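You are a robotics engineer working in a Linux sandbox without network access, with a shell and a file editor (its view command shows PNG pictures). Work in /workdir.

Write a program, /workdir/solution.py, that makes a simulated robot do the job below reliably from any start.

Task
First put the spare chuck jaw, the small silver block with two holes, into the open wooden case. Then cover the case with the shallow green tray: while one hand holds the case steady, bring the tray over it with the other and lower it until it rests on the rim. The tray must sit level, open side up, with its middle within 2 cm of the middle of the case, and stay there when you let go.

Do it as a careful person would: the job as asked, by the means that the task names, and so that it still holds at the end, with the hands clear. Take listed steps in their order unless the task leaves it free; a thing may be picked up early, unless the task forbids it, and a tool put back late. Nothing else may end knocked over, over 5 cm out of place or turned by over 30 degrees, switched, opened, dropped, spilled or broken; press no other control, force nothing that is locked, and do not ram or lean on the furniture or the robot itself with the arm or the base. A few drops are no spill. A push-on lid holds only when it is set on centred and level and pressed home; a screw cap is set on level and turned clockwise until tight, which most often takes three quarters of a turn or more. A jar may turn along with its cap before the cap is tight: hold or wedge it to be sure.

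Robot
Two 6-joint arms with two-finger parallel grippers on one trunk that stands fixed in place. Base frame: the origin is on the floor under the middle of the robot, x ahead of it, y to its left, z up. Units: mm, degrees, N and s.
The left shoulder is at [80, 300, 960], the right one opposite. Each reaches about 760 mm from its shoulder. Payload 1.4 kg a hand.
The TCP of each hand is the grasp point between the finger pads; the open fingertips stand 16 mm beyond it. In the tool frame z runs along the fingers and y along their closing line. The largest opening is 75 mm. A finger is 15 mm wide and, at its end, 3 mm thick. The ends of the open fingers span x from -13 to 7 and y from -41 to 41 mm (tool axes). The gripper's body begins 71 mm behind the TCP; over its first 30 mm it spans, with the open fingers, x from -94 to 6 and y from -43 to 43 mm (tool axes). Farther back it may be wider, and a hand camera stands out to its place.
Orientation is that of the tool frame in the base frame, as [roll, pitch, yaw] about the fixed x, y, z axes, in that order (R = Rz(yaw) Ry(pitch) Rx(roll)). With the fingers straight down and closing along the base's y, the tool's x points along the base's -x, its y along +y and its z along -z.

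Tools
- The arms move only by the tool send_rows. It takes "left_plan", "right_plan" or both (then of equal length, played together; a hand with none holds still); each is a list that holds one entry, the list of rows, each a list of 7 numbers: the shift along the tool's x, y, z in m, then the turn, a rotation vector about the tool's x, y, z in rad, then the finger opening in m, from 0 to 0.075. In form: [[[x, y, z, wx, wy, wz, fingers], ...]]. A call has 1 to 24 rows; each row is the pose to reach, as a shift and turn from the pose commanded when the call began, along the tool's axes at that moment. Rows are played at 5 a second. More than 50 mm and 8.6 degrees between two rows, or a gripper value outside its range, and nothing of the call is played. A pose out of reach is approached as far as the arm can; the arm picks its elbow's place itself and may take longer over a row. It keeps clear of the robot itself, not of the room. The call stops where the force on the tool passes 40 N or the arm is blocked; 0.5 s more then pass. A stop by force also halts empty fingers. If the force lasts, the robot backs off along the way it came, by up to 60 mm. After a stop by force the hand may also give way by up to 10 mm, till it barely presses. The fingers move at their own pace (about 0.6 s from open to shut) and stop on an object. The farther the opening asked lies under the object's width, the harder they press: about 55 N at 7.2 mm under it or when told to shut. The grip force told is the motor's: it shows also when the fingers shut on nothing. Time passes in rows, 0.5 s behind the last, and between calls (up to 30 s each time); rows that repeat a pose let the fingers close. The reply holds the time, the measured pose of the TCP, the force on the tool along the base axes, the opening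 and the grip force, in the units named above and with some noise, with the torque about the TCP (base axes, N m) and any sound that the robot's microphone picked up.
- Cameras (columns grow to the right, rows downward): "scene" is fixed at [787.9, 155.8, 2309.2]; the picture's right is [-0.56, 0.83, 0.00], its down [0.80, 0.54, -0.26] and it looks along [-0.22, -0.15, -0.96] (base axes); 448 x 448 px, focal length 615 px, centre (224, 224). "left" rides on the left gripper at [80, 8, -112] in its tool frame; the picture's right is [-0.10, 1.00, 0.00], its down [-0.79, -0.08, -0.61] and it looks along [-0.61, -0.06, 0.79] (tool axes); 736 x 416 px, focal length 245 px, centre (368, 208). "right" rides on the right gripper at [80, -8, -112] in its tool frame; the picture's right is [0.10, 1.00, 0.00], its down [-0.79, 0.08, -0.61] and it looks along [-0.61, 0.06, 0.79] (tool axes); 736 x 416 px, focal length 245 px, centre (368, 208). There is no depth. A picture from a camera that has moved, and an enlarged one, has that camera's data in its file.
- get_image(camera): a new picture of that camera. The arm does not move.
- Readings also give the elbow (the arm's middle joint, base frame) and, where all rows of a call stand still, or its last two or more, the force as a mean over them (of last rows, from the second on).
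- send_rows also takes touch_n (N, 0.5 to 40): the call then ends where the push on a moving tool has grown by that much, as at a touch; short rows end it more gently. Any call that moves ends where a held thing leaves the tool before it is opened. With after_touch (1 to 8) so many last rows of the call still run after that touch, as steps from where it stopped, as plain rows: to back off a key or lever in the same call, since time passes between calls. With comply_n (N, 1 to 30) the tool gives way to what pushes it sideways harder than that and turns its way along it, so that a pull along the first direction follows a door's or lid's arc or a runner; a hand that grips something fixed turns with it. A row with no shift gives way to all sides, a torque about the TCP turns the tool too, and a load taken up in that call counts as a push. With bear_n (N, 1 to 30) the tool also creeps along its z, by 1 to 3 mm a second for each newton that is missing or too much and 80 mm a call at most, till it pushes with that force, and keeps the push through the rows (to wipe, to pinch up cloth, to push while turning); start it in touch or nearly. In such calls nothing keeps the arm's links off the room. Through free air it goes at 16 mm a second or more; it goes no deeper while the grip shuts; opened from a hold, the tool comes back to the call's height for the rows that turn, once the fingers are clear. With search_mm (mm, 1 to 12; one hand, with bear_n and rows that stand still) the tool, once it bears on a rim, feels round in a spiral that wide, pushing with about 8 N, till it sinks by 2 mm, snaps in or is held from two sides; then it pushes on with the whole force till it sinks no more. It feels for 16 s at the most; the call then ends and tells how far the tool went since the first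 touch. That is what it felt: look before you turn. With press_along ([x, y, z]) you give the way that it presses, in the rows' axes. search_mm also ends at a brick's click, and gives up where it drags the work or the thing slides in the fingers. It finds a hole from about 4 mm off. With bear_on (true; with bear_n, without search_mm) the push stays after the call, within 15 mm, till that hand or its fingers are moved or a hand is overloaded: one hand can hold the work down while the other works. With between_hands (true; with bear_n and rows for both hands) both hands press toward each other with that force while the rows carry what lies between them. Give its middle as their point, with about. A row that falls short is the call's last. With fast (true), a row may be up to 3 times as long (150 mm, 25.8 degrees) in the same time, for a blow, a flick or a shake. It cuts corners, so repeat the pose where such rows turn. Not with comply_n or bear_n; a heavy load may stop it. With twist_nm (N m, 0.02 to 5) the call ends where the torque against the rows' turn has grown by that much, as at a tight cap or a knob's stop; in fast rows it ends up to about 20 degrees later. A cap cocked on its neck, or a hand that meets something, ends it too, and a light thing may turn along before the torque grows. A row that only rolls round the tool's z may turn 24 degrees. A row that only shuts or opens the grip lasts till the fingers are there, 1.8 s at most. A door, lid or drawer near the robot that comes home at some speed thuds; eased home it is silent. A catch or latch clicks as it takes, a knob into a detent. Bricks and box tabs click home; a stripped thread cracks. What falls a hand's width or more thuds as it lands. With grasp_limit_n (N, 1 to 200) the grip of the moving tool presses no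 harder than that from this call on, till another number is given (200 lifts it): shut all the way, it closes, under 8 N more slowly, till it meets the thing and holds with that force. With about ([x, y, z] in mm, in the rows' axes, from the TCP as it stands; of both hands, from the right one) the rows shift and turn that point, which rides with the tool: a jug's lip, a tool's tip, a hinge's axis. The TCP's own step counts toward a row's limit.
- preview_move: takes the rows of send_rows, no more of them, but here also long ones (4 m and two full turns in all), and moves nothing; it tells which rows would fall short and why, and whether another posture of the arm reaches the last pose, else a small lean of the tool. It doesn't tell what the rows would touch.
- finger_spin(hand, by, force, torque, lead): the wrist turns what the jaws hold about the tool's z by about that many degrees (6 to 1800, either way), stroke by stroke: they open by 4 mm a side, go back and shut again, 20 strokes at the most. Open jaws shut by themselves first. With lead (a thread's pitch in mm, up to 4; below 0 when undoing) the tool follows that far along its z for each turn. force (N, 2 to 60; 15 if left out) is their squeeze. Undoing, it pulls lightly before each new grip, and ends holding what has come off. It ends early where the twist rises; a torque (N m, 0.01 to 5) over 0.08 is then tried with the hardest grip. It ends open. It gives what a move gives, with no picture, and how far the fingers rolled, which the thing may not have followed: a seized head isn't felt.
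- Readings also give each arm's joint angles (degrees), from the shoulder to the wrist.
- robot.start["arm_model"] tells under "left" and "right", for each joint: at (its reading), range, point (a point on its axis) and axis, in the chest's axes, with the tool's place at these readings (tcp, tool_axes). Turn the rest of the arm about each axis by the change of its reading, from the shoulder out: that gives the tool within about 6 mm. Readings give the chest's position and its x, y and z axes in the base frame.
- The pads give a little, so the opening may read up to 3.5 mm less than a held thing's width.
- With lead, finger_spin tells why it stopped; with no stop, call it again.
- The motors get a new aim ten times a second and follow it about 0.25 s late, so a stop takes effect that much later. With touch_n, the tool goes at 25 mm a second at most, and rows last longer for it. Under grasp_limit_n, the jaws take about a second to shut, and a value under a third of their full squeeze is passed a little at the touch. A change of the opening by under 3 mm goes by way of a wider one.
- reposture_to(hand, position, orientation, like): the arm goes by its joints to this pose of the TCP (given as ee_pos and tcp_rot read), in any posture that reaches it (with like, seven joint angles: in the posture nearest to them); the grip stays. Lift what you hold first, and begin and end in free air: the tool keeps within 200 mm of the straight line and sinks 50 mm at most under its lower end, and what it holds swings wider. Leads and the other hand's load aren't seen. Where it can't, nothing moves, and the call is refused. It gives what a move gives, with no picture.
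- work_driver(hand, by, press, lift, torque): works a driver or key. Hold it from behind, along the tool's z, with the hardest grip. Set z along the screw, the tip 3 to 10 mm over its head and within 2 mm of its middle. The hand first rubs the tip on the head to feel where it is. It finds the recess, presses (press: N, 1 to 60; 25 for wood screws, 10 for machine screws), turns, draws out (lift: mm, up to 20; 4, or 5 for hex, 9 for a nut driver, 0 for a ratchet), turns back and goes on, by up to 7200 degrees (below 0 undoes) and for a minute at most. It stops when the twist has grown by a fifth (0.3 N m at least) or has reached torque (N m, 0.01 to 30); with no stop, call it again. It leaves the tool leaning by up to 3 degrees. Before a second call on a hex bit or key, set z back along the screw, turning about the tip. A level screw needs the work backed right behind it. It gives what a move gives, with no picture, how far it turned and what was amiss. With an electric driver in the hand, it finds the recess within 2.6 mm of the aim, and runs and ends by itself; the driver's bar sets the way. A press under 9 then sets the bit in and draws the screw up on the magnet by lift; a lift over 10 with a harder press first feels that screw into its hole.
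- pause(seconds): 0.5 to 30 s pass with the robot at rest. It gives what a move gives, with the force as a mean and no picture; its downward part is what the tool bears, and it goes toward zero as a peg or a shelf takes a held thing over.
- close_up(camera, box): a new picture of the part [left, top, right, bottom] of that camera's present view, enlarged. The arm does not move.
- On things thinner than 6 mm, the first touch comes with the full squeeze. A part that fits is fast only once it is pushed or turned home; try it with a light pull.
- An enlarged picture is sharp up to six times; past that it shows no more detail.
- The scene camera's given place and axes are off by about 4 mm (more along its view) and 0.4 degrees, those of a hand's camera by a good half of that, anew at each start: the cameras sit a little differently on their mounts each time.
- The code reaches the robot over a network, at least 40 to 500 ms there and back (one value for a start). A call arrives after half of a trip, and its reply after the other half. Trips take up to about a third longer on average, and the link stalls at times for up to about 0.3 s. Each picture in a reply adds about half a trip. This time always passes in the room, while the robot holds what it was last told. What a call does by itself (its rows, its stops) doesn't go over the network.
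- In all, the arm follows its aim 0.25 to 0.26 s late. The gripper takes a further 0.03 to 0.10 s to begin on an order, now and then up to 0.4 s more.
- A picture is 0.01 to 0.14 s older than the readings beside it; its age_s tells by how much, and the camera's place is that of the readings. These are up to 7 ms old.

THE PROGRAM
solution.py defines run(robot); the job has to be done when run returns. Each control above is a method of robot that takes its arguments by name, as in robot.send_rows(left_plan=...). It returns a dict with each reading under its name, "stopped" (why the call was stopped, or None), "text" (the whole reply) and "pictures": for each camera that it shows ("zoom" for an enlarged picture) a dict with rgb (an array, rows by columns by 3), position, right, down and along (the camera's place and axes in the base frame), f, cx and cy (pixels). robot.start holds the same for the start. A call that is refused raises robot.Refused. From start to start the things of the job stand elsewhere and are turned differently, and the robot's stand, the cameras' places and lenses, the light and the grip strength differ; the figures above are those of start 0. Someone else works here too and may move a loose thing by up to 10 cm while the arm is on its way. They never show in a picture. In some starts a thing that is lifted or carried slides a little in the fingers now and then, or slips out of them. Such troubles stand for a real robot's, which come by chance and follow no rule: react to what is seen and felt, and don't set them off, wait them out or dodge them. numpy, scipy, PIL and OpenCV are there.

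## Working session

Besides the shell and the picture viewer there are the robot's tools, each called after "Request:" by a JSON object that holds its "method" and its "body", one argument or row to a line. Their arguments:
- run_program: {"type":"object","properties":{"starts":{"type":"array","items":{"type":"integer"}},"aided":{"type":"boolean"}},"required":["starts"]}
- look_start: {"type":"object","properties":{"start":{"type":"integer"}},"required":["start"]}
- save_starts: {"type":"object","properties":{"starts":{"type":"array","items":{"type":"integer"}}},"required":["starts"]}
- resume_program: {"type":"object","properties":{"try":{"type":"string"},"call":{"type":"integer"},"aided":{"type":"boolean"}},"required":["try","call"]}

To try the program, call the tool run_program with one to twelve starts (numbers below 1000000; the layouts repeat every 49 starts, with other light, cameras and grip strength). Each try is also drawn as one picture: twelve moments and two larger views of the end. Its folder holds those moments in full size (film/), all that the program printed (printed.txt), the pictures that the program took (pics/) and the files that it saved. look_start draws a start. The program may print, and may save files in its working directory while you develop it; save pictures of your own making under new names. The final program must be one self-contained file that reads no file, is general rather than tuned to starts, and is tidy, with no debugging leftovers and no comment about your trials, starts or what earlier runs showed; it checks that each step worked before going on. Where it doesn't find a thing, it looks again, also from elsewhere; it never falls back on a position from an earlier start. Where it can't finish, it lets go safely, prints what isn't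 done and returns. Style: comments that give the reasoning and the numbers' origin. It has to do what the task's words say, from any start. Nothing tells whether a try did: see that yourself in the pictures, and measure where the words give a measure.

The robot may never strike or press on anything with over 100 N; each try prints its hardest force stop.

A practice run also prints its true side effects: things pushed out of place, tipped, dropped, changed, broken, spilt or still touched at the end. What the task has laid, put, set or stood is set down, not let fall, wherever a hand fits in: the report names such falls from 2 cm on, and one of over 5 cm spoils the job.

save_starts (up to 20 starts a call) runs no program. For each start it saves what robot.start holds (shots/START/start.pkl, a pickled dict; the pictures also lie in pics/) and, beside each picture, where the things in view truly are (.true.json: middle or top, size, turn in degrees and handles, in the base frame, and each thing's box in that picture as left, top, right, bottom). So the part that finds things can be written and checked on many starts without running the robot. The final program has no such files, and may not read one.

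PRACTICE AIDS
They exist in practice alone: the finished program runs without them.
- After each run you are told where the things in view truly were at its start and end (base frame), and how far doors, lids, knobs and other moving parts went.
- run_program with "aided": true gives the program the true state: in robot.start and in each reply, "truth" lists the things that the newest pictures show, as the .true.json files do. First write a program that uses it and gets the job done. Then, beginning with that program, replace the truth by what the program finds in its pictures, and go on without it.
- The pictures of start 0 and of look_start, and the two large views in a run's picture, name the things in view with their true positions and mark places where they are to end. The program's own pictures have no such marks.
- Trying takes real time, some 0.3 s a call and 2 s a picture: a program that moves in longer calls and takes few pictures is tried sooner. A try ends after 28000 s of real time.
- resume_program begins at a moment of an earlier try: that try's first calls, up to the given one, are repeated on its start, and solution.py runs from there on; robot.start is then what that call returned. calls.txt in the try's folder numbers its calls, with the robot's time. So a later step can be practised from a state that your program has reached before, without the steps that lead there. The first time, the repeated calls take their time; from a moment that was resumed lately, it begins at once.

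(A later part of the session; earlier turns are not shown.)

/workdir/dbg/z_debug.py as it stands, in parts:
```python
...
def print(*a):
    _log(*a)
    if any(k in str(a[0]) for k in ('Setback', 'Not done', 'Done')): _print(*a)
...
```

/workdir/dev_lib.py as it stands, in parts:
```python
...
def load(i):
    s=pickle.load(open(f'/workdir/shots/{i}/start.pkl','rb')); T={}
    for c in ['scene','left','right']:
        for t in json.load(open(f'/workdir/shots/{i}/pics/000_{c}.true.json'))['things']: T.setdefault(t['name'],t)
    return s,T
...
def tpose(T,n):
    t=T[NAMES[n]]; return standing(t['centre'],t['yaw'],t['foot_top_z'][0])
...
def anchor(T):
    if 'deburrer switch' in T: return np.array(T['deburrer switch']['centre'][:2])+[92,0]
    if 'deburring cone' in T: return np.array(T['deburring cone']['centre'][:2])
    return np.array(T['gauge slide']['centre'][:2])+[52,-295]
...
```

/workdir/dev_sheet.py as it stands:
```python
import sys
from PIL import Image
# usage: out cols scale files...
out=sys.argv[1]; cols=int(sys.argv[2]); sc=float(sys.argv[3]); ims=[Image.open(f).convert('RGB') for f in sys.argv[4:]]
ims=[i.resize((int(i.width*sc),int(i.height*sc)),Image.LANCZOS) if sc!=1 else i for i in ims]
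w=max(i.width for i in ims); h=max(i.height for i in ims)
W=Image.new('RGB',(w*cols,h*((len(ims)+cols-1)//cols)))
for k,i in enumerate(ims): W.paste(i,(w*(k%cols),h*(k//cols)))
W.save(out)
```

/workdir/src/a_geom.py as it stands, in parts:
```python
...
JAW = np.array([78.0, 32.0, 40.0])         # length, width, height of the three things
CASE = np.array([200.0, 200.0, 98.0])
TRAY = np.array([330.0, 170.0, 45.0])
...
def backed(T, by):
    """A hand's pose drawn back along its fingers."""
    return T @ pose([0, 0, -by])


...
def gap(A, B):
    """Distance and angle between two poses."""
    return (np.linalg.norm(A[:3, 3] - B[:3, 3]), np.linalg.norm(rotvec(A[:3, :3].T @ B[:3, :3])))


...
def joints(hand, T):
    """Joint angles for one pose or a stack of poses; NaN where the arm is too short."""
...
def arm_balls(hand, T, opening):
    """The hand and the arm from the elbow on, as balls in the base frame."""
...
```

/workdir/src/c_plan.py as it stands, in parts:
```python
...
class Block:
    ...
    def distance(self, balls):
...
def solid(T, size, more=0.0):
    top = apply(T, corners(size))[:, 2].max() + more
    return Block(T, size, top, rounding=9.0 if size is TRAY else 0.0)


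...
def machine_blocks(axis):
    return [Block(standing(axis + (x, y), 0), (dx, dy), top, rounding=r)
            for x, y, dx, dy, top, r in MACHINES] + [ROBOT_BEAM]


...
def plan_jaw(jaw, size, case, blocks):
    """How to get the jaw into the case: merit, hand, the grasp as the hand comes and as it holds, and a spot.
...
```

Request:
{"method": "run_program", "body": {
  "starts": [9,10,11,12,13,14],
  "aided": true
}}

```text
start 9: the program ran to its end; ended at 219 s after 117 calls; force stops 0; side effects: none; picture: runs/011_start9/film.png
truly, at the start (base frame, mm): soft chuck jaw middle [507.0, -85.0, 820.0], turned 79.0 degrees; small wooden case middle [376.0, 103.0, 849.0], turned 13.0 degrees; finished parts tray middle [355.0, 490.0, 822.0], turned -90.0 degrees; deburrer switch middle [548.0, -140.0, 842.0], turned to -40.0 degrees (shut -40.0, open 40.0); gauge slide middle [588.0, 155.0, 845.0], slid to 0.0 (shut 0.0, open 56.0); deburring cone middle [640.0, -140.0, 918.0], turned to 0.0 degrees (shut 0.0, open 360.0); parts scale tare button middle [564.0, 605.0, 819.0], slid to -0.0 (shut 0.0, open 2.0); sponge middle [730.0, 185.0, 816.0]; chip brush middle [745.0, 430.0, 808.0], turned -92.0 degrees; parts scale middle [650.0, 660.0, 809.0], turned -90.0 degrees
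truly, at the end (base frame, mm): soft chuck jaw middle [381.0, 182.0, 830.0], turned -166.0 degrees; small wooden case middle [398.0, 194.0, 849.0], turned 13.0 degrees; finished parts tray middle [400.0, 190.0, 920.0], turned 132.0 degrees; deburrer switch middle [548.0, -140.0, 842.0], turned to -40.0 degrees (shut -40.0, open 40.0); deburring cone middle [640.0, -140.0, 918.0], turned to 0.0 degrees (shut 0.0, open 360.0)
truly, parts that move: deburrer switch turns from -40 (shut) to 40 (open) degrees: -40 at the start, -40 to -40 on the way, -40 at the end; gauge slide slides from 0 (shut) to 56 (open) mm: 0 at the start, 0 to 0 on the way, 0 at the end; deburring cone turns from 0 (shut) to 360 (open) degrees: 0 at the start, 0 to 0 on the way, 0 at the end; parts scale tare button slides from 0 (shut) to 2 (open) mm: -0 at the start, -0 to -0 on the way, -0 at the end; chip conveyor key slides from 0 (shut) to 3 (open) mm: -0 at the start, -0 to -0 on the way, -0 at the end; home key slides from 0 (shut) to 3 (open) mm: -0 at the start, -0 to -0 on the way, -0 at the end; feed dial turns from -60 (shut) to 60 (open) degrees: 60 at the start, 60 to 60 on the way, 60 at the end; panel key on its tie wire turns from 0 (shut) to 6 (open) degrees: 0 at the start, 0 to 0 on the way, 0 at the end
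Setback: the right hand met something on its way in.
Done: the jaw is in the case and the tray rests on the rim, 1 mm from the middle.

start 10: the program ran to its end; ended at 161 s after 108 calls; force stops 0; side effects: none; picture: runs/011_start10/film.png
truly, at the start (base frame, mm): soft chuck jaw middle [467.0, -201.0, 820.0], turned 52.0 degrees; small wooden case middle [467.0, -17.0, 849.0], turned -10.0 degrees; finished parts tray middle [423.0, 416.0, 822.0], turned -90.0 degrees; deburrer switch middle [598.0, -140.0, 842.0], turned to -40.0 degrees (shut -40.0, open 40.0); gauge slide middle [638.0, 155.0, 845.0], slid to 0.0 (shut 0.0, open 56.0); deburring cone middle [690.0, -140.0, 918.0], turned to 0.0 degrees (shut 0.0, open 360.0); parts scale tare button middle [614.0, 605.0, 819.0], slid to -0.0 (shut 0.0, open 2.0); chip brush middle [795.0, 430.0, 808.0], turned -92.0 degrees
truly, at the end (base frame, mm): small wooden case middle [459.0, 82.0, 849.0], turned -10.0 degrees; finished parts tray middle [464.0, 81.0, 920.0], turned 137.0 degrees; lamp key middle [301.0, -659.0, 1073.0], slid to -0.0 (shut 0.0, open 3.0); chip conveyor key middle [278.0, -659.0, 1073.0], slid to -0.0 (shut 0.0, open 3.0); coolant key middle [323.0, -659.0, 1073.0], slid to -0.0 (shut 0.0, open 3.0); door key middle [346.0, -659.0, 1073.0], slid to -0.0 (shut 0.0, open 3.0); chuck key middle [369.0, -659.0, 1073.0], slid to -0.0 (shut 0.0, open 3.0); drives on key middle [408.0, -661.0, 1065.0], slid to -0.0 (shut 0.0, open 3.0); way oil key middle [424.0, -680.0, 1176.0], slid to -0.0 (shut 0.0, open 3.0); deburrer switch middle [598.0, -140.0, 842.0], turned to -40.0 degrees (shut -40.0, open 40.0)
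truly, parts that move: deburrer switch turns from -40 (shut) to 40 (open) degrees: -40 at the start, -40 to -40 on the way, -40 at the end; gauge slide slides from 0 (shut) to 56 (open) mm: 0 at the start, 0 to 0 on the way, 0 at the end; deburring cone turns from 0 (shut) to 360 (open) degrees: 0 at the start, 0 to 0 on the way, 0 at the end; parts scale tare button slides from 0 (shut) to 2 (open) mm: -0 at the start, -0 to -0 on the way, -0 at the end; coolant key slides from 0 (shut) to 3 (open) mm: -0 at the start, -0 to -0 on the way, -0 at the end; door key slides from 0 (shut) to 3 (open) mm: -0 at the start, -0 to -0 on the way, -0 at the end; feed dial turns from -60 (shut) to 60 (open) degrees: 60 at the start, 60 to 60 on the way, 60 at the end; chuck key slides from 0 (shut) to 3 (open) mm: -0 at the start, -0 to -0 on the way, -0 at the end
Setback: the case has been moved.
Done: the jaw is in the case and the tray rests on the rim, 3 mm from the middle.

start 11: the program ran to its end; ended at 172 s after 104 calls; force stops 0; side effects: none; picture: runs/011_start11/film.png
truly, at the start (base frame, mm): soft chuck jaw middle [463.0, -354.0, 820.0], turned 37.0 degrees; small wooden case middle [507.0, -140.0, 849.0], turned 92.0 degrees; finished parts tray middle [462.0, 321.0, 822.0], turned -90.0 degrees; deburrer switch middle [648.0, -340.0, 842.0], turned to -40.0 degrees (shut -40.0, open 40.0); parts scale tare button middle [664.0, 405.0, 819.0], slid to -0.0 (shut 0.0, open 2.0); gauge slide middle [688.0, -45.0, 845.0], slid to 0.0 (shut 0.0, open 56.0); parts scale middle [750.0, 460.0, 809.0], turned -90.0 degrees
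truly, at the end (base frame, mm): soft chuck jaw middle [479.0, -84.0, 830.0], turned 6.0 degrees; small wooden case middle [497.0, -83.0, 849.0], turned 95.0 degrees; finished parts tray middle [494.0, -81.0, 920.0], turned 149.0 degrees; deburrer switch middle [648.0, -340.0, 842.0], turned to -40.0 degrees (shut -40.0, open 40.0)
truly, parts that move: deburrer switch turns from -40 (shut) to 40 (open) degrees: -40 at the start, -40 to -40 on the way, -40 at the end; parts scale tare button slides from 0 (shut) to 2 (open) mm: -0 at the start, -0 to -0 on the way, -0 at the end; gauge slide slides from 0 (shut) to 56 (open) mm: 0 at the start, 0 to 0 on the way, 0 at the end
Setback: the case has been moved.
Done: the jaw is in the case and the tray rests on the rim, 4 mm from the middle.

start 12: the program ran to its end; ended at 144 s after 101 calls; force stops 0; side effects: none; picture: runs/011_start12/film.png
truly, at the start (base frame, mm): soft chuck jaw middle [363.0, -120.0, 820.0], turned -64.0 degrees; small wooden case middle [453.0, 120.0, 849.0], turned 81.0 degrees; finished parts tray middle [390.0, 431.0, 822.0], turned -90.0 degrees; deburrer switch middle [598.0, -190.0, 842.0], turned to -40.0 degrees (shut -40.0, open 40.0); gauge slide middle [638.0, 105.0, 845.0], slid to 0.0 (shut 0.0, open 56.0); deburring cone middle [690.0, -190.0, 918.0], turned to 0.0 degrees (shut 0.0, open 360.0); parts scale tare button middle [614.0, 555.0, 819.0], slid to -0.0 (shut 0.0, open 2.0); chip brush middle [795.0, 380.0, 808.0], turned -92.0 degrees; sponge middle [780.0, 147.0, 816.0]; parts scale middle [700.0, 610.0, 809.0], turned -90.0 degrees
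truly, at the end (base frame, mm): small wooden case middle [454.0, 120.0, 849.0], turned 81.0 degrees; finished parts tray middle [450.0, 122.0, 920.0], turned -132.0 degrees; lamp key middle [301.0, -709.0, 1073.0], slid to -0.0 (shut 0.0, open 3.0); coolant key middle [323.0, -709.0, 1073.0], slid to -0.0 (shut 0.0, open 3.0); door key middle [346.0, -709.0, 1073.0], slid to -0.0 (shut 0.0, open 3.0); chuck key middle [369.0, -709.0, 1073.0], slid to -0.0 (shut 0.0, open 3.0); drives on key middle [408.0, -711.0, 1065.0], slid to -0.0 (shut 0.0, open 3.0); way oil key middle [424.0, -730.0, 1176.0], slid to -0.0 (shut 0.0, open 3.0); deburrer switch middle [598.0, -190.0, 842.0], turned to -40.0 degrees (shut -40.0, open 40.0)
truly, parts that move: deburrer switch turns from -40 (shut) to 40 (open) degrees: -40 at the start, -40 to -40 on the way, -40 at the end; gauge slide slides from 0 (shut) to 56 (open) mm: 0 at the start, 0 to 0 on the way, 0 at the end; deburring cone turns from 0 (shut) to 360 (open) degrees: 0 at the start, 0 to 0 on the way, 0 at the end; parts scale tare button slides from 0 (shut) to 2 (open) mm: -0 at the start, -0 to -0 on the way, -0 at the end; drives on key slides from 0 (shut) to 3 (open) mm: -0 at the start, -0 to -0 on the way, -0 at the end; lamp key slides from 0 (shut) to 3 (open) mm: -0 at the start, -0 to -0 on the way, -0 at the end; coolant key slides from 0 (shut) to 3 (open) mm: -0 at the start, -0 to -0 on the way, -0 at the end; door key slides from 0 (shut) to 3 (open) mm: -0 at the start, -0 to -0 on the way, -0 at the end
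Done: the jaw is in the case and the tray rests on the rim, 7 mm from the middle.

start 13: the program ran to its end; ended at 176 s after 100 calls; force stops 0; side effects: none; picture: runs/011_start13/film.png
truly, at the start (base frame, mm): soft chuck jaw middle [498.0, -241.0, 820.0], turned -115.0 degrees; small wooden case middle [518.0, -33.0, 849.0], turned 6.0 degrees; finished parts tray middle [487.0, 295.0, 822.0], turned -90.0 degrees; deburrer switch middle [648.0, -240.0, 842.0], turned to -40.0 degrees (shut -40.0, open 40.0); parts scale tare button middle [664.0, 505.0, 819.0], slid to -0.0 (shut 0.0, open 2.0); deburring cone middle [740.0, -240.0, 918.0], turned to 0.0 degrees (shut 0.0, open 360.0); gauge slide middle [688.0, 55.0, 845.0], slid to 0.0 (shut 0.0, open 56.0); parts scale middle [750.0, 560.0, 809.0], turned -90.0 degrees
truly, at the end (base frame, mm): soft chuck jaw middle [504.0, -33.0, 830.0], turned -173.0 degrees; small wooden case middle [518.0, -33.0, 849.0], turned 6.0 degrees; finished parts tray middle [518.0, -26.0, 920.0], turned 150.0 degrees; chip conveyor key middle [328.0, -759.0, 1073.0], slid to -0.0 (shut 0.0, open 3.0); lamp key middle [351.0, -759.0, 1073.0], slid to -0.0 (shut 0.0, open 3.0); coolant key middle [373.0, -759.0, 1073.0], slid to -0.0 (shut 0.0, open 3.0); door key middle [396.0, -759.0, 1073.0], slid to -0.0 (shut 0.0, open 3.0); chuck key middle [419.0, -759.0, 1073.0], slid to -0.0 (shut 0.0, open 3.0); drives on key middle [458.0, -761.0, 1065.0], slid to -0.0 (shut 0.0, open 3.0); deburrer switch middle [648.0, -240.0, 842.0], turned to -40.0 degrees (shut -40.0, open 40.0)
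truly, parts that move: deburrer switch turns from -40 (shut) to 40 (open) degrees: -40 at the start, -40 to -40 on the way, -40 at the end; parts scale tare button slides from 0 (shut) to 2 (open) mm: -0 at the start, -0 to -0 on the way, -0 at the end; deburring cone turns from 0 (shut) to 360 (open) degrees: 0 at the start, 0 to 0 on the way, 0 at the end; gauge slide slides from 0 (shut) to 56 (open) mm: 0 at the start, 0 to 0 on the way, 0 at the end; home key slides from 0 (shut) to 3 (open) mm: -0 at the start, -0 to -0 on the way, -0 at the end; chip conveyor key slides from 0 (shut) to 3 (open) mm: -0 at the start, -0 to -0 on the way, -0 at the end; lamp key slides from 0 (shut) to 3 (open) mm: -0 at the start, -0 to -0 on the way, -0 at the end; coolant key slides from 0 (shut) to 3 (open) mm: -0 at the start, -0 to -0 on the way, -0 at the end
Done: the jaw is in the case and the tray rests on the rim, 7 mm from the middle.

start 14: the program ran to its end; ended at 172 s after 104 calls; force stops 0; side effects: none; picture: runs/011_start14/film.png
truly, at the start (base frame, mm): soft chuck jaw middle [393.0, -323.0, 820.0], turned 84.0 degrees; small wooden case middle [454.0, -35.0, 849.0], turned 161.0 degrees; finished parts tray middle [387.0, 372.0, 822.0], turned -90.0 degrees; deburrer switch middle [548.0, -140.0, 842.0], turned to -40.0 degrees (shut -40.0, open 40.0); gauge slide middle [588.0, 155.0, 845.0], slid to 0.0 (shut 0.0, open 56.0); deburring cone middle [640.0, -140.0, 918.0], turned to 0.0 degrees (shut 0.0, open 360.0); parts scale tare button middle [564.0, 605.0, 819.0], slid to -0.0 (shut 0.0, open 2.0); chip brush middle [745.0, 430.0, 808.0], turned -92.0 degrees; sponge middle [730.0, 22.0, 816.0]; parts scale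 middle [650.0, 660.0, 809.0], turned -90.0 degrees
truly, at the end (base frame, mm): small wooden case middle [455.0, -35.0, 849.0], turned 162.0 degrees; finished parts tray middle [453.0, -34.0, 920.0], turned -145.0 degrees; lamp key middle [251.0, -659.0, 1073.0], slid to -0.0 (shut 0.0, open 3.0); chip conveyor key middle [228.0, -659.0, 1073.0], slid to -0.0 (shut 0.0, open 3.0); coolant key middle [273.0, -659.0, 1073.0], slid to -0.0 (shut 0.0, open 3.0); home key middle [205.0, -659.0, 1073.0], slid to -0.0 (shut 0.0, open 3.0); door key middle [296.0, -659.0, 1073.0], slid to -0.0 (shut 0.0, open 3.0); feed dial middle [152.0, -653.0, 1065.0], turned to 60.0 degrees (shut -60.0, open 60.0); panel key on its tie wire middle [210.0, -668.0, 1119.0], turned to 0.0 degrees (shut 0.0, open 6.0); counter zero key middle [204.0, -677.0, 1166.0], slid to -0.0 (shut 0.0, open 3.0); spindle jog key middle [172.0, -677.0, 1166.0], slid to -0.0 (shut 0.0, open 3.0)
truly, parts that move: deburrer switch turns from -40 (shut) to 40 (open) degrees: -40 at the start, -40 to -40 on the way, -40 at the end; gauge slide slides from 0 (shut) to 56 (open) mm: 0 at the start, 0 to 0 on the way, 0 at the end; deburring cone turns from 0 (shut) to 360 (open) degrees: 0 at the start, 0 to 0 on the way, 0 at the end; parts scale tare button slides from 0 (shut) to 2 (open) mm: -0 at the start, -0 to -0 on the way, -0 at the end; panel key on its tie wire turns from 0 (shut) to 6 (open) degrees: 0 at the start, 0 to 0 on the way, 0 at the end; lamp key slides from 0 (shut) to 3 (open) mm: -0 at the start, -0 to -0 on the way, -0 at the end; door key slides from 0 (shut) to 3 (open) mm: -0 at the start, -0 to -0 on the way, -0 at the end; chuck key slides from 0 (shut) to 3 (open) mm: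 -0 at the start, -0 to -0 on the way, -0 at the end
Done: the jaw is in the case and the tray rests on the rim, 4 mm from the middle.
```

```bash
cd /workdir && grep -n -B22 "Setback" runs/011_start9/log.txt | cut -c1-150; for s in 9 10 11 12 13 14; do echo == $s; grep "truth tray\|rests\|lack [1-9]\|foreign\|plan\|False" runs/011_start$s/log.txt | cut -c1-130; done
```

```text
1-  t1.6 l n4  at [396.2 299.  948.7] err [ 0.6  0.2  6.3 -0.  -1.   0.1] F [-3.   0.5 -2.9] w 75.0  
2-  t3.3 r n4  at [ 396.2 -296.6  947.5] err [ 1.4 -0.2  6.8  0.  -1.1  0. ] F [-0.7 -0.4 -2.3] w 75.0  
3-  t7.7 l n17  at [  38.7  548.8 1040.7] err [-0.5  0.2 -0.7  0.5  0.8  0.2] F [1.2 1.4 1.1] w 75.0  
4-  travel left lack -7 [[0, 1], [17, 7], 13] cpu 0.1
5-  t10.0 r n7  at [ 296.5 -384.7 1046.5] err [-1.6 -0.8 -6.5 -0.2  0.8 -0.4] F [ 2.6 -0.5  2.9] w 75.0  
6-  travel right lack -14 [[0, 1], [7, 7], 13] cpu 0.0
7-jaw candidate [78. 32. 40.] True 0.88 [507.8 -95.9] 80
8-  survey {'case': ([377.0, 93.0, 800.0], 13), 'tray': ([352.0, 479.0, 800.0], 90), 'jaw': ([508.0, -96.0, 800.0], 80)}
9-jaw plan 0.4958181818181791 right None
10-  t19.1 r n20  at [398.   -7.3 998.8] err [-2.9  5.7  1.4  0.3  0.5  1. ] F [0.3 1.  0.4] w 58.0  
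11-  travel right lack -37 [[19, 17], [20, 18], 28] cpu 0.1
12-  sight right case True share 0.84 seen 656 d 12.6 a 5.4 match 0.94 cal [ 1.9 -8.4 -9.5 -4.3 -2.3  1.4]
13-  confirm case covers 1.00 overlap 0.96 seen 928 shift 0.4
14-  t22.7 r n7  at [511.7 -94.6 877. ] err [ 3.  -6.5 -2.2 -0.7  0.  -0.5] F [-6.2 -3.  -0.8] w 58.0  
15-  travel right lack -5 [[6, 0], [7, 18], 13] cpu 0.1
16-hand sees jaw [(0.8, array([505.4, -99.9]), 80)] [507.8 -95.9] 80.0
17-  t24.6 r n2  at [ 512.3 -104.6  869.7] err [ 0.1 -0.6  5.2  0.1 -0.6 -0.1] F [9.  3.1 1.6] w 58.0  
18-  t26.5 r n4 T at [ 513.  -101.9  855.5] err [-2.   1.5  3.1  0.1 -0.2 -0.2] F [12.3  3.   0. ] w 58.0  
19-  t28.2 r n4 T at [ 512.3 -100.5  853.2] err [-2.7  5.  -7.8  0.4  0.3  0.4] F [6.  0.4 2.1] w 58.0  
20-  t29.9 r n4 T at [ 511.8 -100.1  852.9] err [ -2.5   5.6 -10.    0.6   1.1   0.8] F [7.5 0.3 5.7] w 58.0  
21-  t31.2 r n2  at [ 509.6 -100.8  855.4] err [ 4.  -5.2 13.  -0.1 -0.6 -0.2] F [-4.1 -1.5 -1. ] w 58.0  
22:Setback: the right hand met something on its way in.
== 9
jaw plan 0.4958181818181791 right None
  travel right lack 3 [[1, 3], [18, 18], 28] cpu 0.1
jaw plan 0.4952215374172073 left None
jaw rests -6.811163492636378
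foreign area 2703.8390575564918
cover plan 1.062425230533655 -50.00000000000001
  truth tray centre [346.0, 483.0, 839.0] yaw -90.0 tilt 3 | est [343.1 471.6 840. ] yaw 90.3 tilt 2.7
  travel left lack 5 [[4, 12], [43, 17], 18] cpu 4.1
  truth tray centre [425.0, 210.0, 953.0] yaw 133.0 tilt 4 | est [421.4 203.3 954.3] yaw -49.3 tilt 3.1
  truth tray centre [425.0, 210.0, 953.0] yaw 133.0 tilt 4 | est [420.  202.6 953.5] yaw -49.5 tilt 3.6
  truth tray centre [400.0, 190.0, 921.0] yaw 132.0 tilt 0 | est [395.9 185.1 921.1] yaw -49.9 tilt 0.7
tray rests -0.151207474781895 miss 2.923570395969587
Done: the jaw is in the case and the tray rests on the rim, 1 mm from the middle.
== 10
jaw plan 0.9828836848525602 right None
jaw rests -0.21221170549528878
foreign area 3063.9441775113637
cover plan 1.2341243467445357 -45.00000000000002
  truth tray centre [411.0, 411.0, 834.0] yaw -90.0 tilt 4 | est [405.6 415.1 836.4] yaw 89.9 tilt 3.6
  truth tray centre [487.0, 102.0, 952.0] yaw 137.0 tilt 3 | est [479.9 102.9 954.1] yaw -45.3 tilt 2.3
  truth tray centre [487.0, 102.0, 952.0] yaw 137.0 tilt 3 | est [480.2 104.6 953. ] yaw -46.0 tilt 2.8
  truth tray centre [465.0, 81.0, 924.0] yaw 138.0 tilt 1 | est [457.3  84.8 925. ] yaw -45.0 tilt 0.4
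tray rests 1.0453821492691517 miss 2.065491229913232
Done: the jaw is in the case and the tray rests on the rim, 3 mm from the middle.
== 11
jaw plan 1.052 right None
jaw rests -0.9945373612917443
foreign area 3035.0684673031574
cover plan 1.215815707170572 -30.00000000000003
  truth tray centre [452.0, 322.0, 833.0] yaw -90.0 tilt 4 | est [451.1 320.9 834.2] yaw 89.8 tilt 3.7
  travel left lack 1 [[15, 12], [38, 17], 28] cpu 0.2
  truth tray centre [513.0, -56.0, 955.0] yaw 150.0 tilt 3 | est [518.2 -60.  956.7] yaw -29.1 tilt 3.2
  truth tray centre [513.0, -56.0, 955.0] yaw 150.0 tilt 3 | est [517.4 -60.2 955.7] yaw -29.5 tilt 3.7
  truth tray centre [494.0, -81.0, 924.0] yaw 149.0 tilt 2 | est [498.1 -85.2 924.1] yaw -30.0 tilt 0.9
tray rests 2.052886319783024 miss 3.7524984499325322
Done: the jaw is in the case and the tray rests on the rim, 4 mm from the middle.
== 12
jaw plan 1.08 left None
jaw rests -7.216604898088086
foreign area 2830.6993698108554
cover plan 1.2648748509879983 45.00000000000001
  truth tray centre [383.0, 427.0, 837.0] yaw -90.0 tilt 3 | est [377.2 437.5 837.7] yaw 89.4 tilt 2.7
  travel left lack 3 [[3, 12], [22, 17], 28] cpu 3.3
  truth tray centre [434.0, 144.0, 952.0] yaw -133.0 tilt 3 | est [432.7 151.1 953. ] yaw 45.3 tilt 2.1
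  truth tray centre [434.0, 143.0, 952.0] yaw -133.0 tilt 3 | est [431.8 150.8 952.2] yaw 44.7 tilt 2.1
  truth tray centre [450.0, 123.0, 923.0] yaw -132.0 tilt 1 | est [447.4 130.1 922.3] yaw 45.2 tilt 1.2
tray rests 0.048433827216548764 miss 2.2892145166283764
Done: the jaw is in the case and the tray rests on the rim, 7 mm from the middle.
== 13
jaw plan 0.9828836848525542 right None
jaw rests -0.9863485331445005
foreign area 2897.472082580047
cover plan 1.2152569482360545 -30.00000000000003
  truth tray centre [477.0, 297.0, 833.0] yaw -91.0 tilt 4 | est [469.2 291.9 836.3] yaw 89.5 tilt 3.5
  travel left lack 9 [[7, 16], [37, 17], 28] cpu 4.3
  truth tray centre [534.0, -15.0, 959.0] yaw 151.0 tilt 2 | est [531.  -10.9 960.1] yaw -29.1 tilt 2.7
  truth tray centre [534.0, -15.0, 959.0] yaw 151.0 tilt 2 | est [531.3 -11.8 960. ] yaw -28.7 tilt 3.0
  truth tray centre [519.0, -26.0, 925.0] yaw 150.0 tilt 2 | est [515.1 -24.2 924.3] yaw -29.9 tilt 0.6
tray rests 0.8411712447380495 miss 5.688026387076187
Done: the jaw is in the case and the tray rests on the rim, 7 mm from the middle.
== 14
jaw plan 1.052 right None
jaw rests 0.911131421720917
foreign area 2724.4885102975168
cover plan 1.2462379948045375 35.0
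  truth tray centre [375.0, 371.0, 840.0] yaw -90.0 tilt 3 | est [365.5 368.6 840.9] yaw 89.7 tilt 2.9
  truth tray centre [448.0, -8.0, 954.0] yaw -144.0 tilt 1 | est [440.5 -12.8 952.4] yaw 35.6 tilt 1.3
  truth tray centre [448.0, -8.0, 954.0] yaw -144.0 tilt 1 | est [440.6 -12.8 952.1] yaw 35.5 tilt 1.4
  truth tray centre [452.0, -33.0, 922.0] yaw -145.0 tilt 1 | est [445.3 -37.5 920.1] yaw 35.0 tilt 1.0
tray rests -2.615895028217178 miss 0.3216056297167709
Done: the jaw is in the case and the tray rests on the rim, 4 mm from the middle.
```

```bash
cd /workdir && cat runs/011_start*/log.txt | grep "confirm" | awk '{print $2,$4,$6,$8,$10}' | sort -k3 -n | head -12; cat runs/011_start*/log.txt | grep "  sight" | awk '{print $3,$4,"share",$6,"seen",$8,"d",$10,"a",$12,"match",$14}' | sort -k12 -n | head -8;  cat runs/011_start*/log.txt | grep "  sight" | awk '{print $3,$4,"share",$6,"seen",$8,"d",$10,"a",$12,"match",$14}' | sort -k4 -n | head -5; cat runs/011_start*/log.txt | grep "hand sees"
```

```text
case 0.65 0.44 196 24.6
case 0.89 0.64 808 58.5
case 0.18 0.77 348 0.1
case 0.43 0.86 552 0.3
case 0.17 0.88 228 1.0
case 0.97 0.88 836 0.1
case 0.99 0.88 892 0.1
case 0.29 0.89 364 1.2
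case 0.78 0.89 492 0.1
case 0.78 0.89 592 0.8
case 0.88 0.89 652 0.1
case 0.92 0.89 648 0.1
case True share 0.89 seen 644 d 10.9 a 2.1 match 0.87
tray True share 0.88 seen 500 d 5.0 a 1.5 match 0.87
tray True share 0.87 seen 632 d 9.6 a 1.1 match 0.89
tray True share 0.93 seen 664 d 8.0 a 0.7 match 0.90
case True share 0.81 seen 472 d 13.5 a 1.9 match 0.91
case True share 0.94 seen 624 d 11.9 a 4.7 match 0.91
case True share 0.98 seen 536 d 0.8 a 0.2 match 0.91
case True share 0.97 seen 700 d 5.1 a 2.8 match 0.92
case True share 0.69 seen 468 d 3.1 a 1.2 match 0.94
case True share 0.70 seen 280 d 3.5 a 1.0 match 0.95
case True share 0.79 seen 536 d 3.7 a 1.1 match 0.96
case True share 0.81 seen 472 d 13.5 a 1.9 match 0.91
case True share 0.81 seen 556 d 6.2 a 0.6 match 0.95
hand sees jaw [(0.69, array([ 464.6, -198.9]), 55)] [ 462.1 -193.1] 50.00000000000001
hand sees jaw [(0.75, array([ 467.5, -359.7]), 40)] [ 468.3 -358.6] 40.0
hand sees jaw [(0.8, array([ 364. , -115.7]), 115)] [ 354.4 -107.7] 115.0
hand sees jaw [(0.78, array([ 497. , -245.3]), 65)] [ 493.1 -240.9] 65.0
hand sees jaw [(0.68, array([ 380.6, -324.4]), 85)] [ 384.3 -323.3] 85.0
hand sees jaw [(0.8, array([505.4, -99.9]), 80)] [507.8 -95.9] 80.0
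hand sees jaw [(0.52, array([ 505.8, -103. ]), 80)] [507.8 -95.9] 80.0
```

```bash
cd /workdir && ls runs/011_start9/pics/*.png | head -12; sed -n 22,60p runs/011_start9/log.txt | cut -c1-140 | grep -v " T at"; python3 dev_sheet.py pics/s.png 2 1 $(ls runs/011_start9/pics/*right.png | sed -n 3p) $(ls runs/011_start9/pics/*left.png | sed -n 3p) $(ls runs/011_start9/pics/*zoom.png | sed -n 1,2p); cat > dev_t13.py <<'EOF'
from dev_lib import *
s,T=load(9); B=machine_blocks(anchor(T)); jaw,case,tray=[tpose(T,n) for n in ('jaw','case','tray')]
m,h,g,g2,spot=plan_jaw(jaw,JAW,case,B+[solid(tray,TRAY)]); print(m,h,gap(g,g2)); H=jaw@g; print(H, joints(h,H))
for up in (0,27,52):
    balls=arm_balls(h,backed(H,up),58.); print(up,[round(b.distance(balls).min()) for b in B+[solid(case,CASE),solid(jaw,JAW)]])
EOF
python3 dev_t13.py
```

```text
runs/011_start9/pics/000_left.png
runs/011_start9/pics/000_right.png
runs/011_start9/pics/000_scene.png
runs/011_start9/pics/006_scene.png
runs/011_start9/pics/007_zoom.png
runs/011_start9/pics/010_scene.png
runs/011_start9/pics/011_right.png
runs/011_start9/pics/013_right.png
runs/011_start9/pics/026_scene.png
runs/011_start9/pics/027_zoom.png
runs/011_start9/pics/031_scene.png
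runs/011_start9/pics/032_left.png
Setback: the right hand met something on its way in.
  t35.6 r n2  at [ 512.4 -105.1  873.6] err [-0.1 -0.1  1.3 -0.1 -0.3 -0.1] F [7.3 2.5 1.1] w 58.0  
  t40.2 r n18  at [ 309.9 -300.1 1037.5] err [ 0.1  0.1  2.5 -0.5 -0.4 -0.2] F [-0.8  1.9 -2. ] w 58.0  
  travel right lack 3 [[1, 3], [18, 18], 28] cpu 0.1
jaw candidate [78. 32. 40.] True 0.89 [507.8 -95.9] 80
  survey {'case': ([398.0, 182.0, 800.0], 13), 'tray': ([352.0, 479.0, 800.0], 90), 'jaw': ([508.0, -96.0, 800.0], 80)}
jaw plan 0.4952215374172073 left None
  t51.4 l n26  at [ 374.5  244.  1015.1] err [ 1.4 -3.2  1.7 -0.7  0.  -0.6] F [-6.5  1.  -4.6] w 58.0  
  travel left lack -28 [[25, 17], [26, 18], 28] cpu 0.1
  sight left case True share 1.00 seen 516 d 7.0 a 1.5 match 0.95 cal [ 2.  -5.8  3.1  0.2 -1.2  0.1]
  confirm case covers 0.17 overlap 0.88 seen 228 shift 1.0
  t55.9 l n12  at [497.9 -66.7 875.1] err [ 1.7 -0.5 -4.4 -0.2 -0.   0.5] F [-5.5  4.4 -0.4] w 58.0  
  travel left lack -3 [[10, 12], [12, 18], 14] cpu 0.1
hand sees jaw [(0.52, array([ 505.8, -103. ]), 80)] [507.8 -95.9] 80.0
  t57.8 l n2  at [499.4 -76.3 872.5] err [-1.7  1.9 -1.8  0.4  0.5  0. ] F [-3.   3.1  0. ] w 58.0  
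  t67.5 l n1  at [ 506.8 -104.6  828.1] err [-0.6  0.8 -0.4  0.2  0.1  0. ] F [-5.6  4.5  1.3] w 31.6  
  t69.1 l n3  at [500.2 -99.  842. ] err [ 6.6 -5.6 18.1 -1.9 -2.4  0.1] F [ 6.1 -3.5 -1.8] w 31.6  
  t71.9 l n9  at [460.8 -64.3 949.9] err [ 2.4 -1.2 16.2 -1.  -1.2 -0.1] F [-4.8  4.4 -5.8] w 31.6  
  t77.4 l n22  at [380.8 173.4 956.9] err [ 1.6  5.4 -0.9  1.7  0.7  1.1] F [ 0.2 -1.3 -4.1] w 31.6  
  travel left lack -3 [[28, 12], [31, 18], 28] cpu 0.2
  truth jaw centre [365.0, 175.0, 952.0] yaw -168.0 tilt 2 | est [381.  173.3 948.9] yaw -168.5 tilt 1.8
  truth jaw centre [365.0, 175.0, 952.0] yaw -168.0 tilt 2 | est [381.  173.3 948.9] yaw -168.5 tilt 1.8
  sight left case True share 0.98 seen 412 d 7.5 a 0.5 match 0.96 cal [-2.5 -9.8  4.2 -1.  -1.3 -0.4]
  confirm case covers 0.61 overlap 0.94 seen 572 shift 0.2
  t79.9 l n2  at [378.7 180.4 956.9] err [ 3.7 -1.6 -0.8  0.3  0.1 -0.5] F [-1.6  1.4 -3.5] w 31.6  
0.4939296379981835 right (np.float64(0.0), np.float64(26.000000000000004))
[[  0.2  -1.   -0.1 509.3]
 [ -0.9  -0.3   0.3 -73.2]
 [ -0.3   0.   -0.9 826. ]
 [  0.    0.    0.    1. ]] [ 25.   58.4  51.5  66.4  19.7 -79.3]
0 [31, 31, 18, 32, 145, 148, 151, 398, 553, 152, 382, 202, 44, 3]
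27 [24, 38, 19, 34, 161, 168, 169, 412, 567, 149, 377, 205, 68, 5]
52 [19, 53, 19, 35, 177, 188, 182, 426, 581, 146, 373, 206, 91, 18]
```

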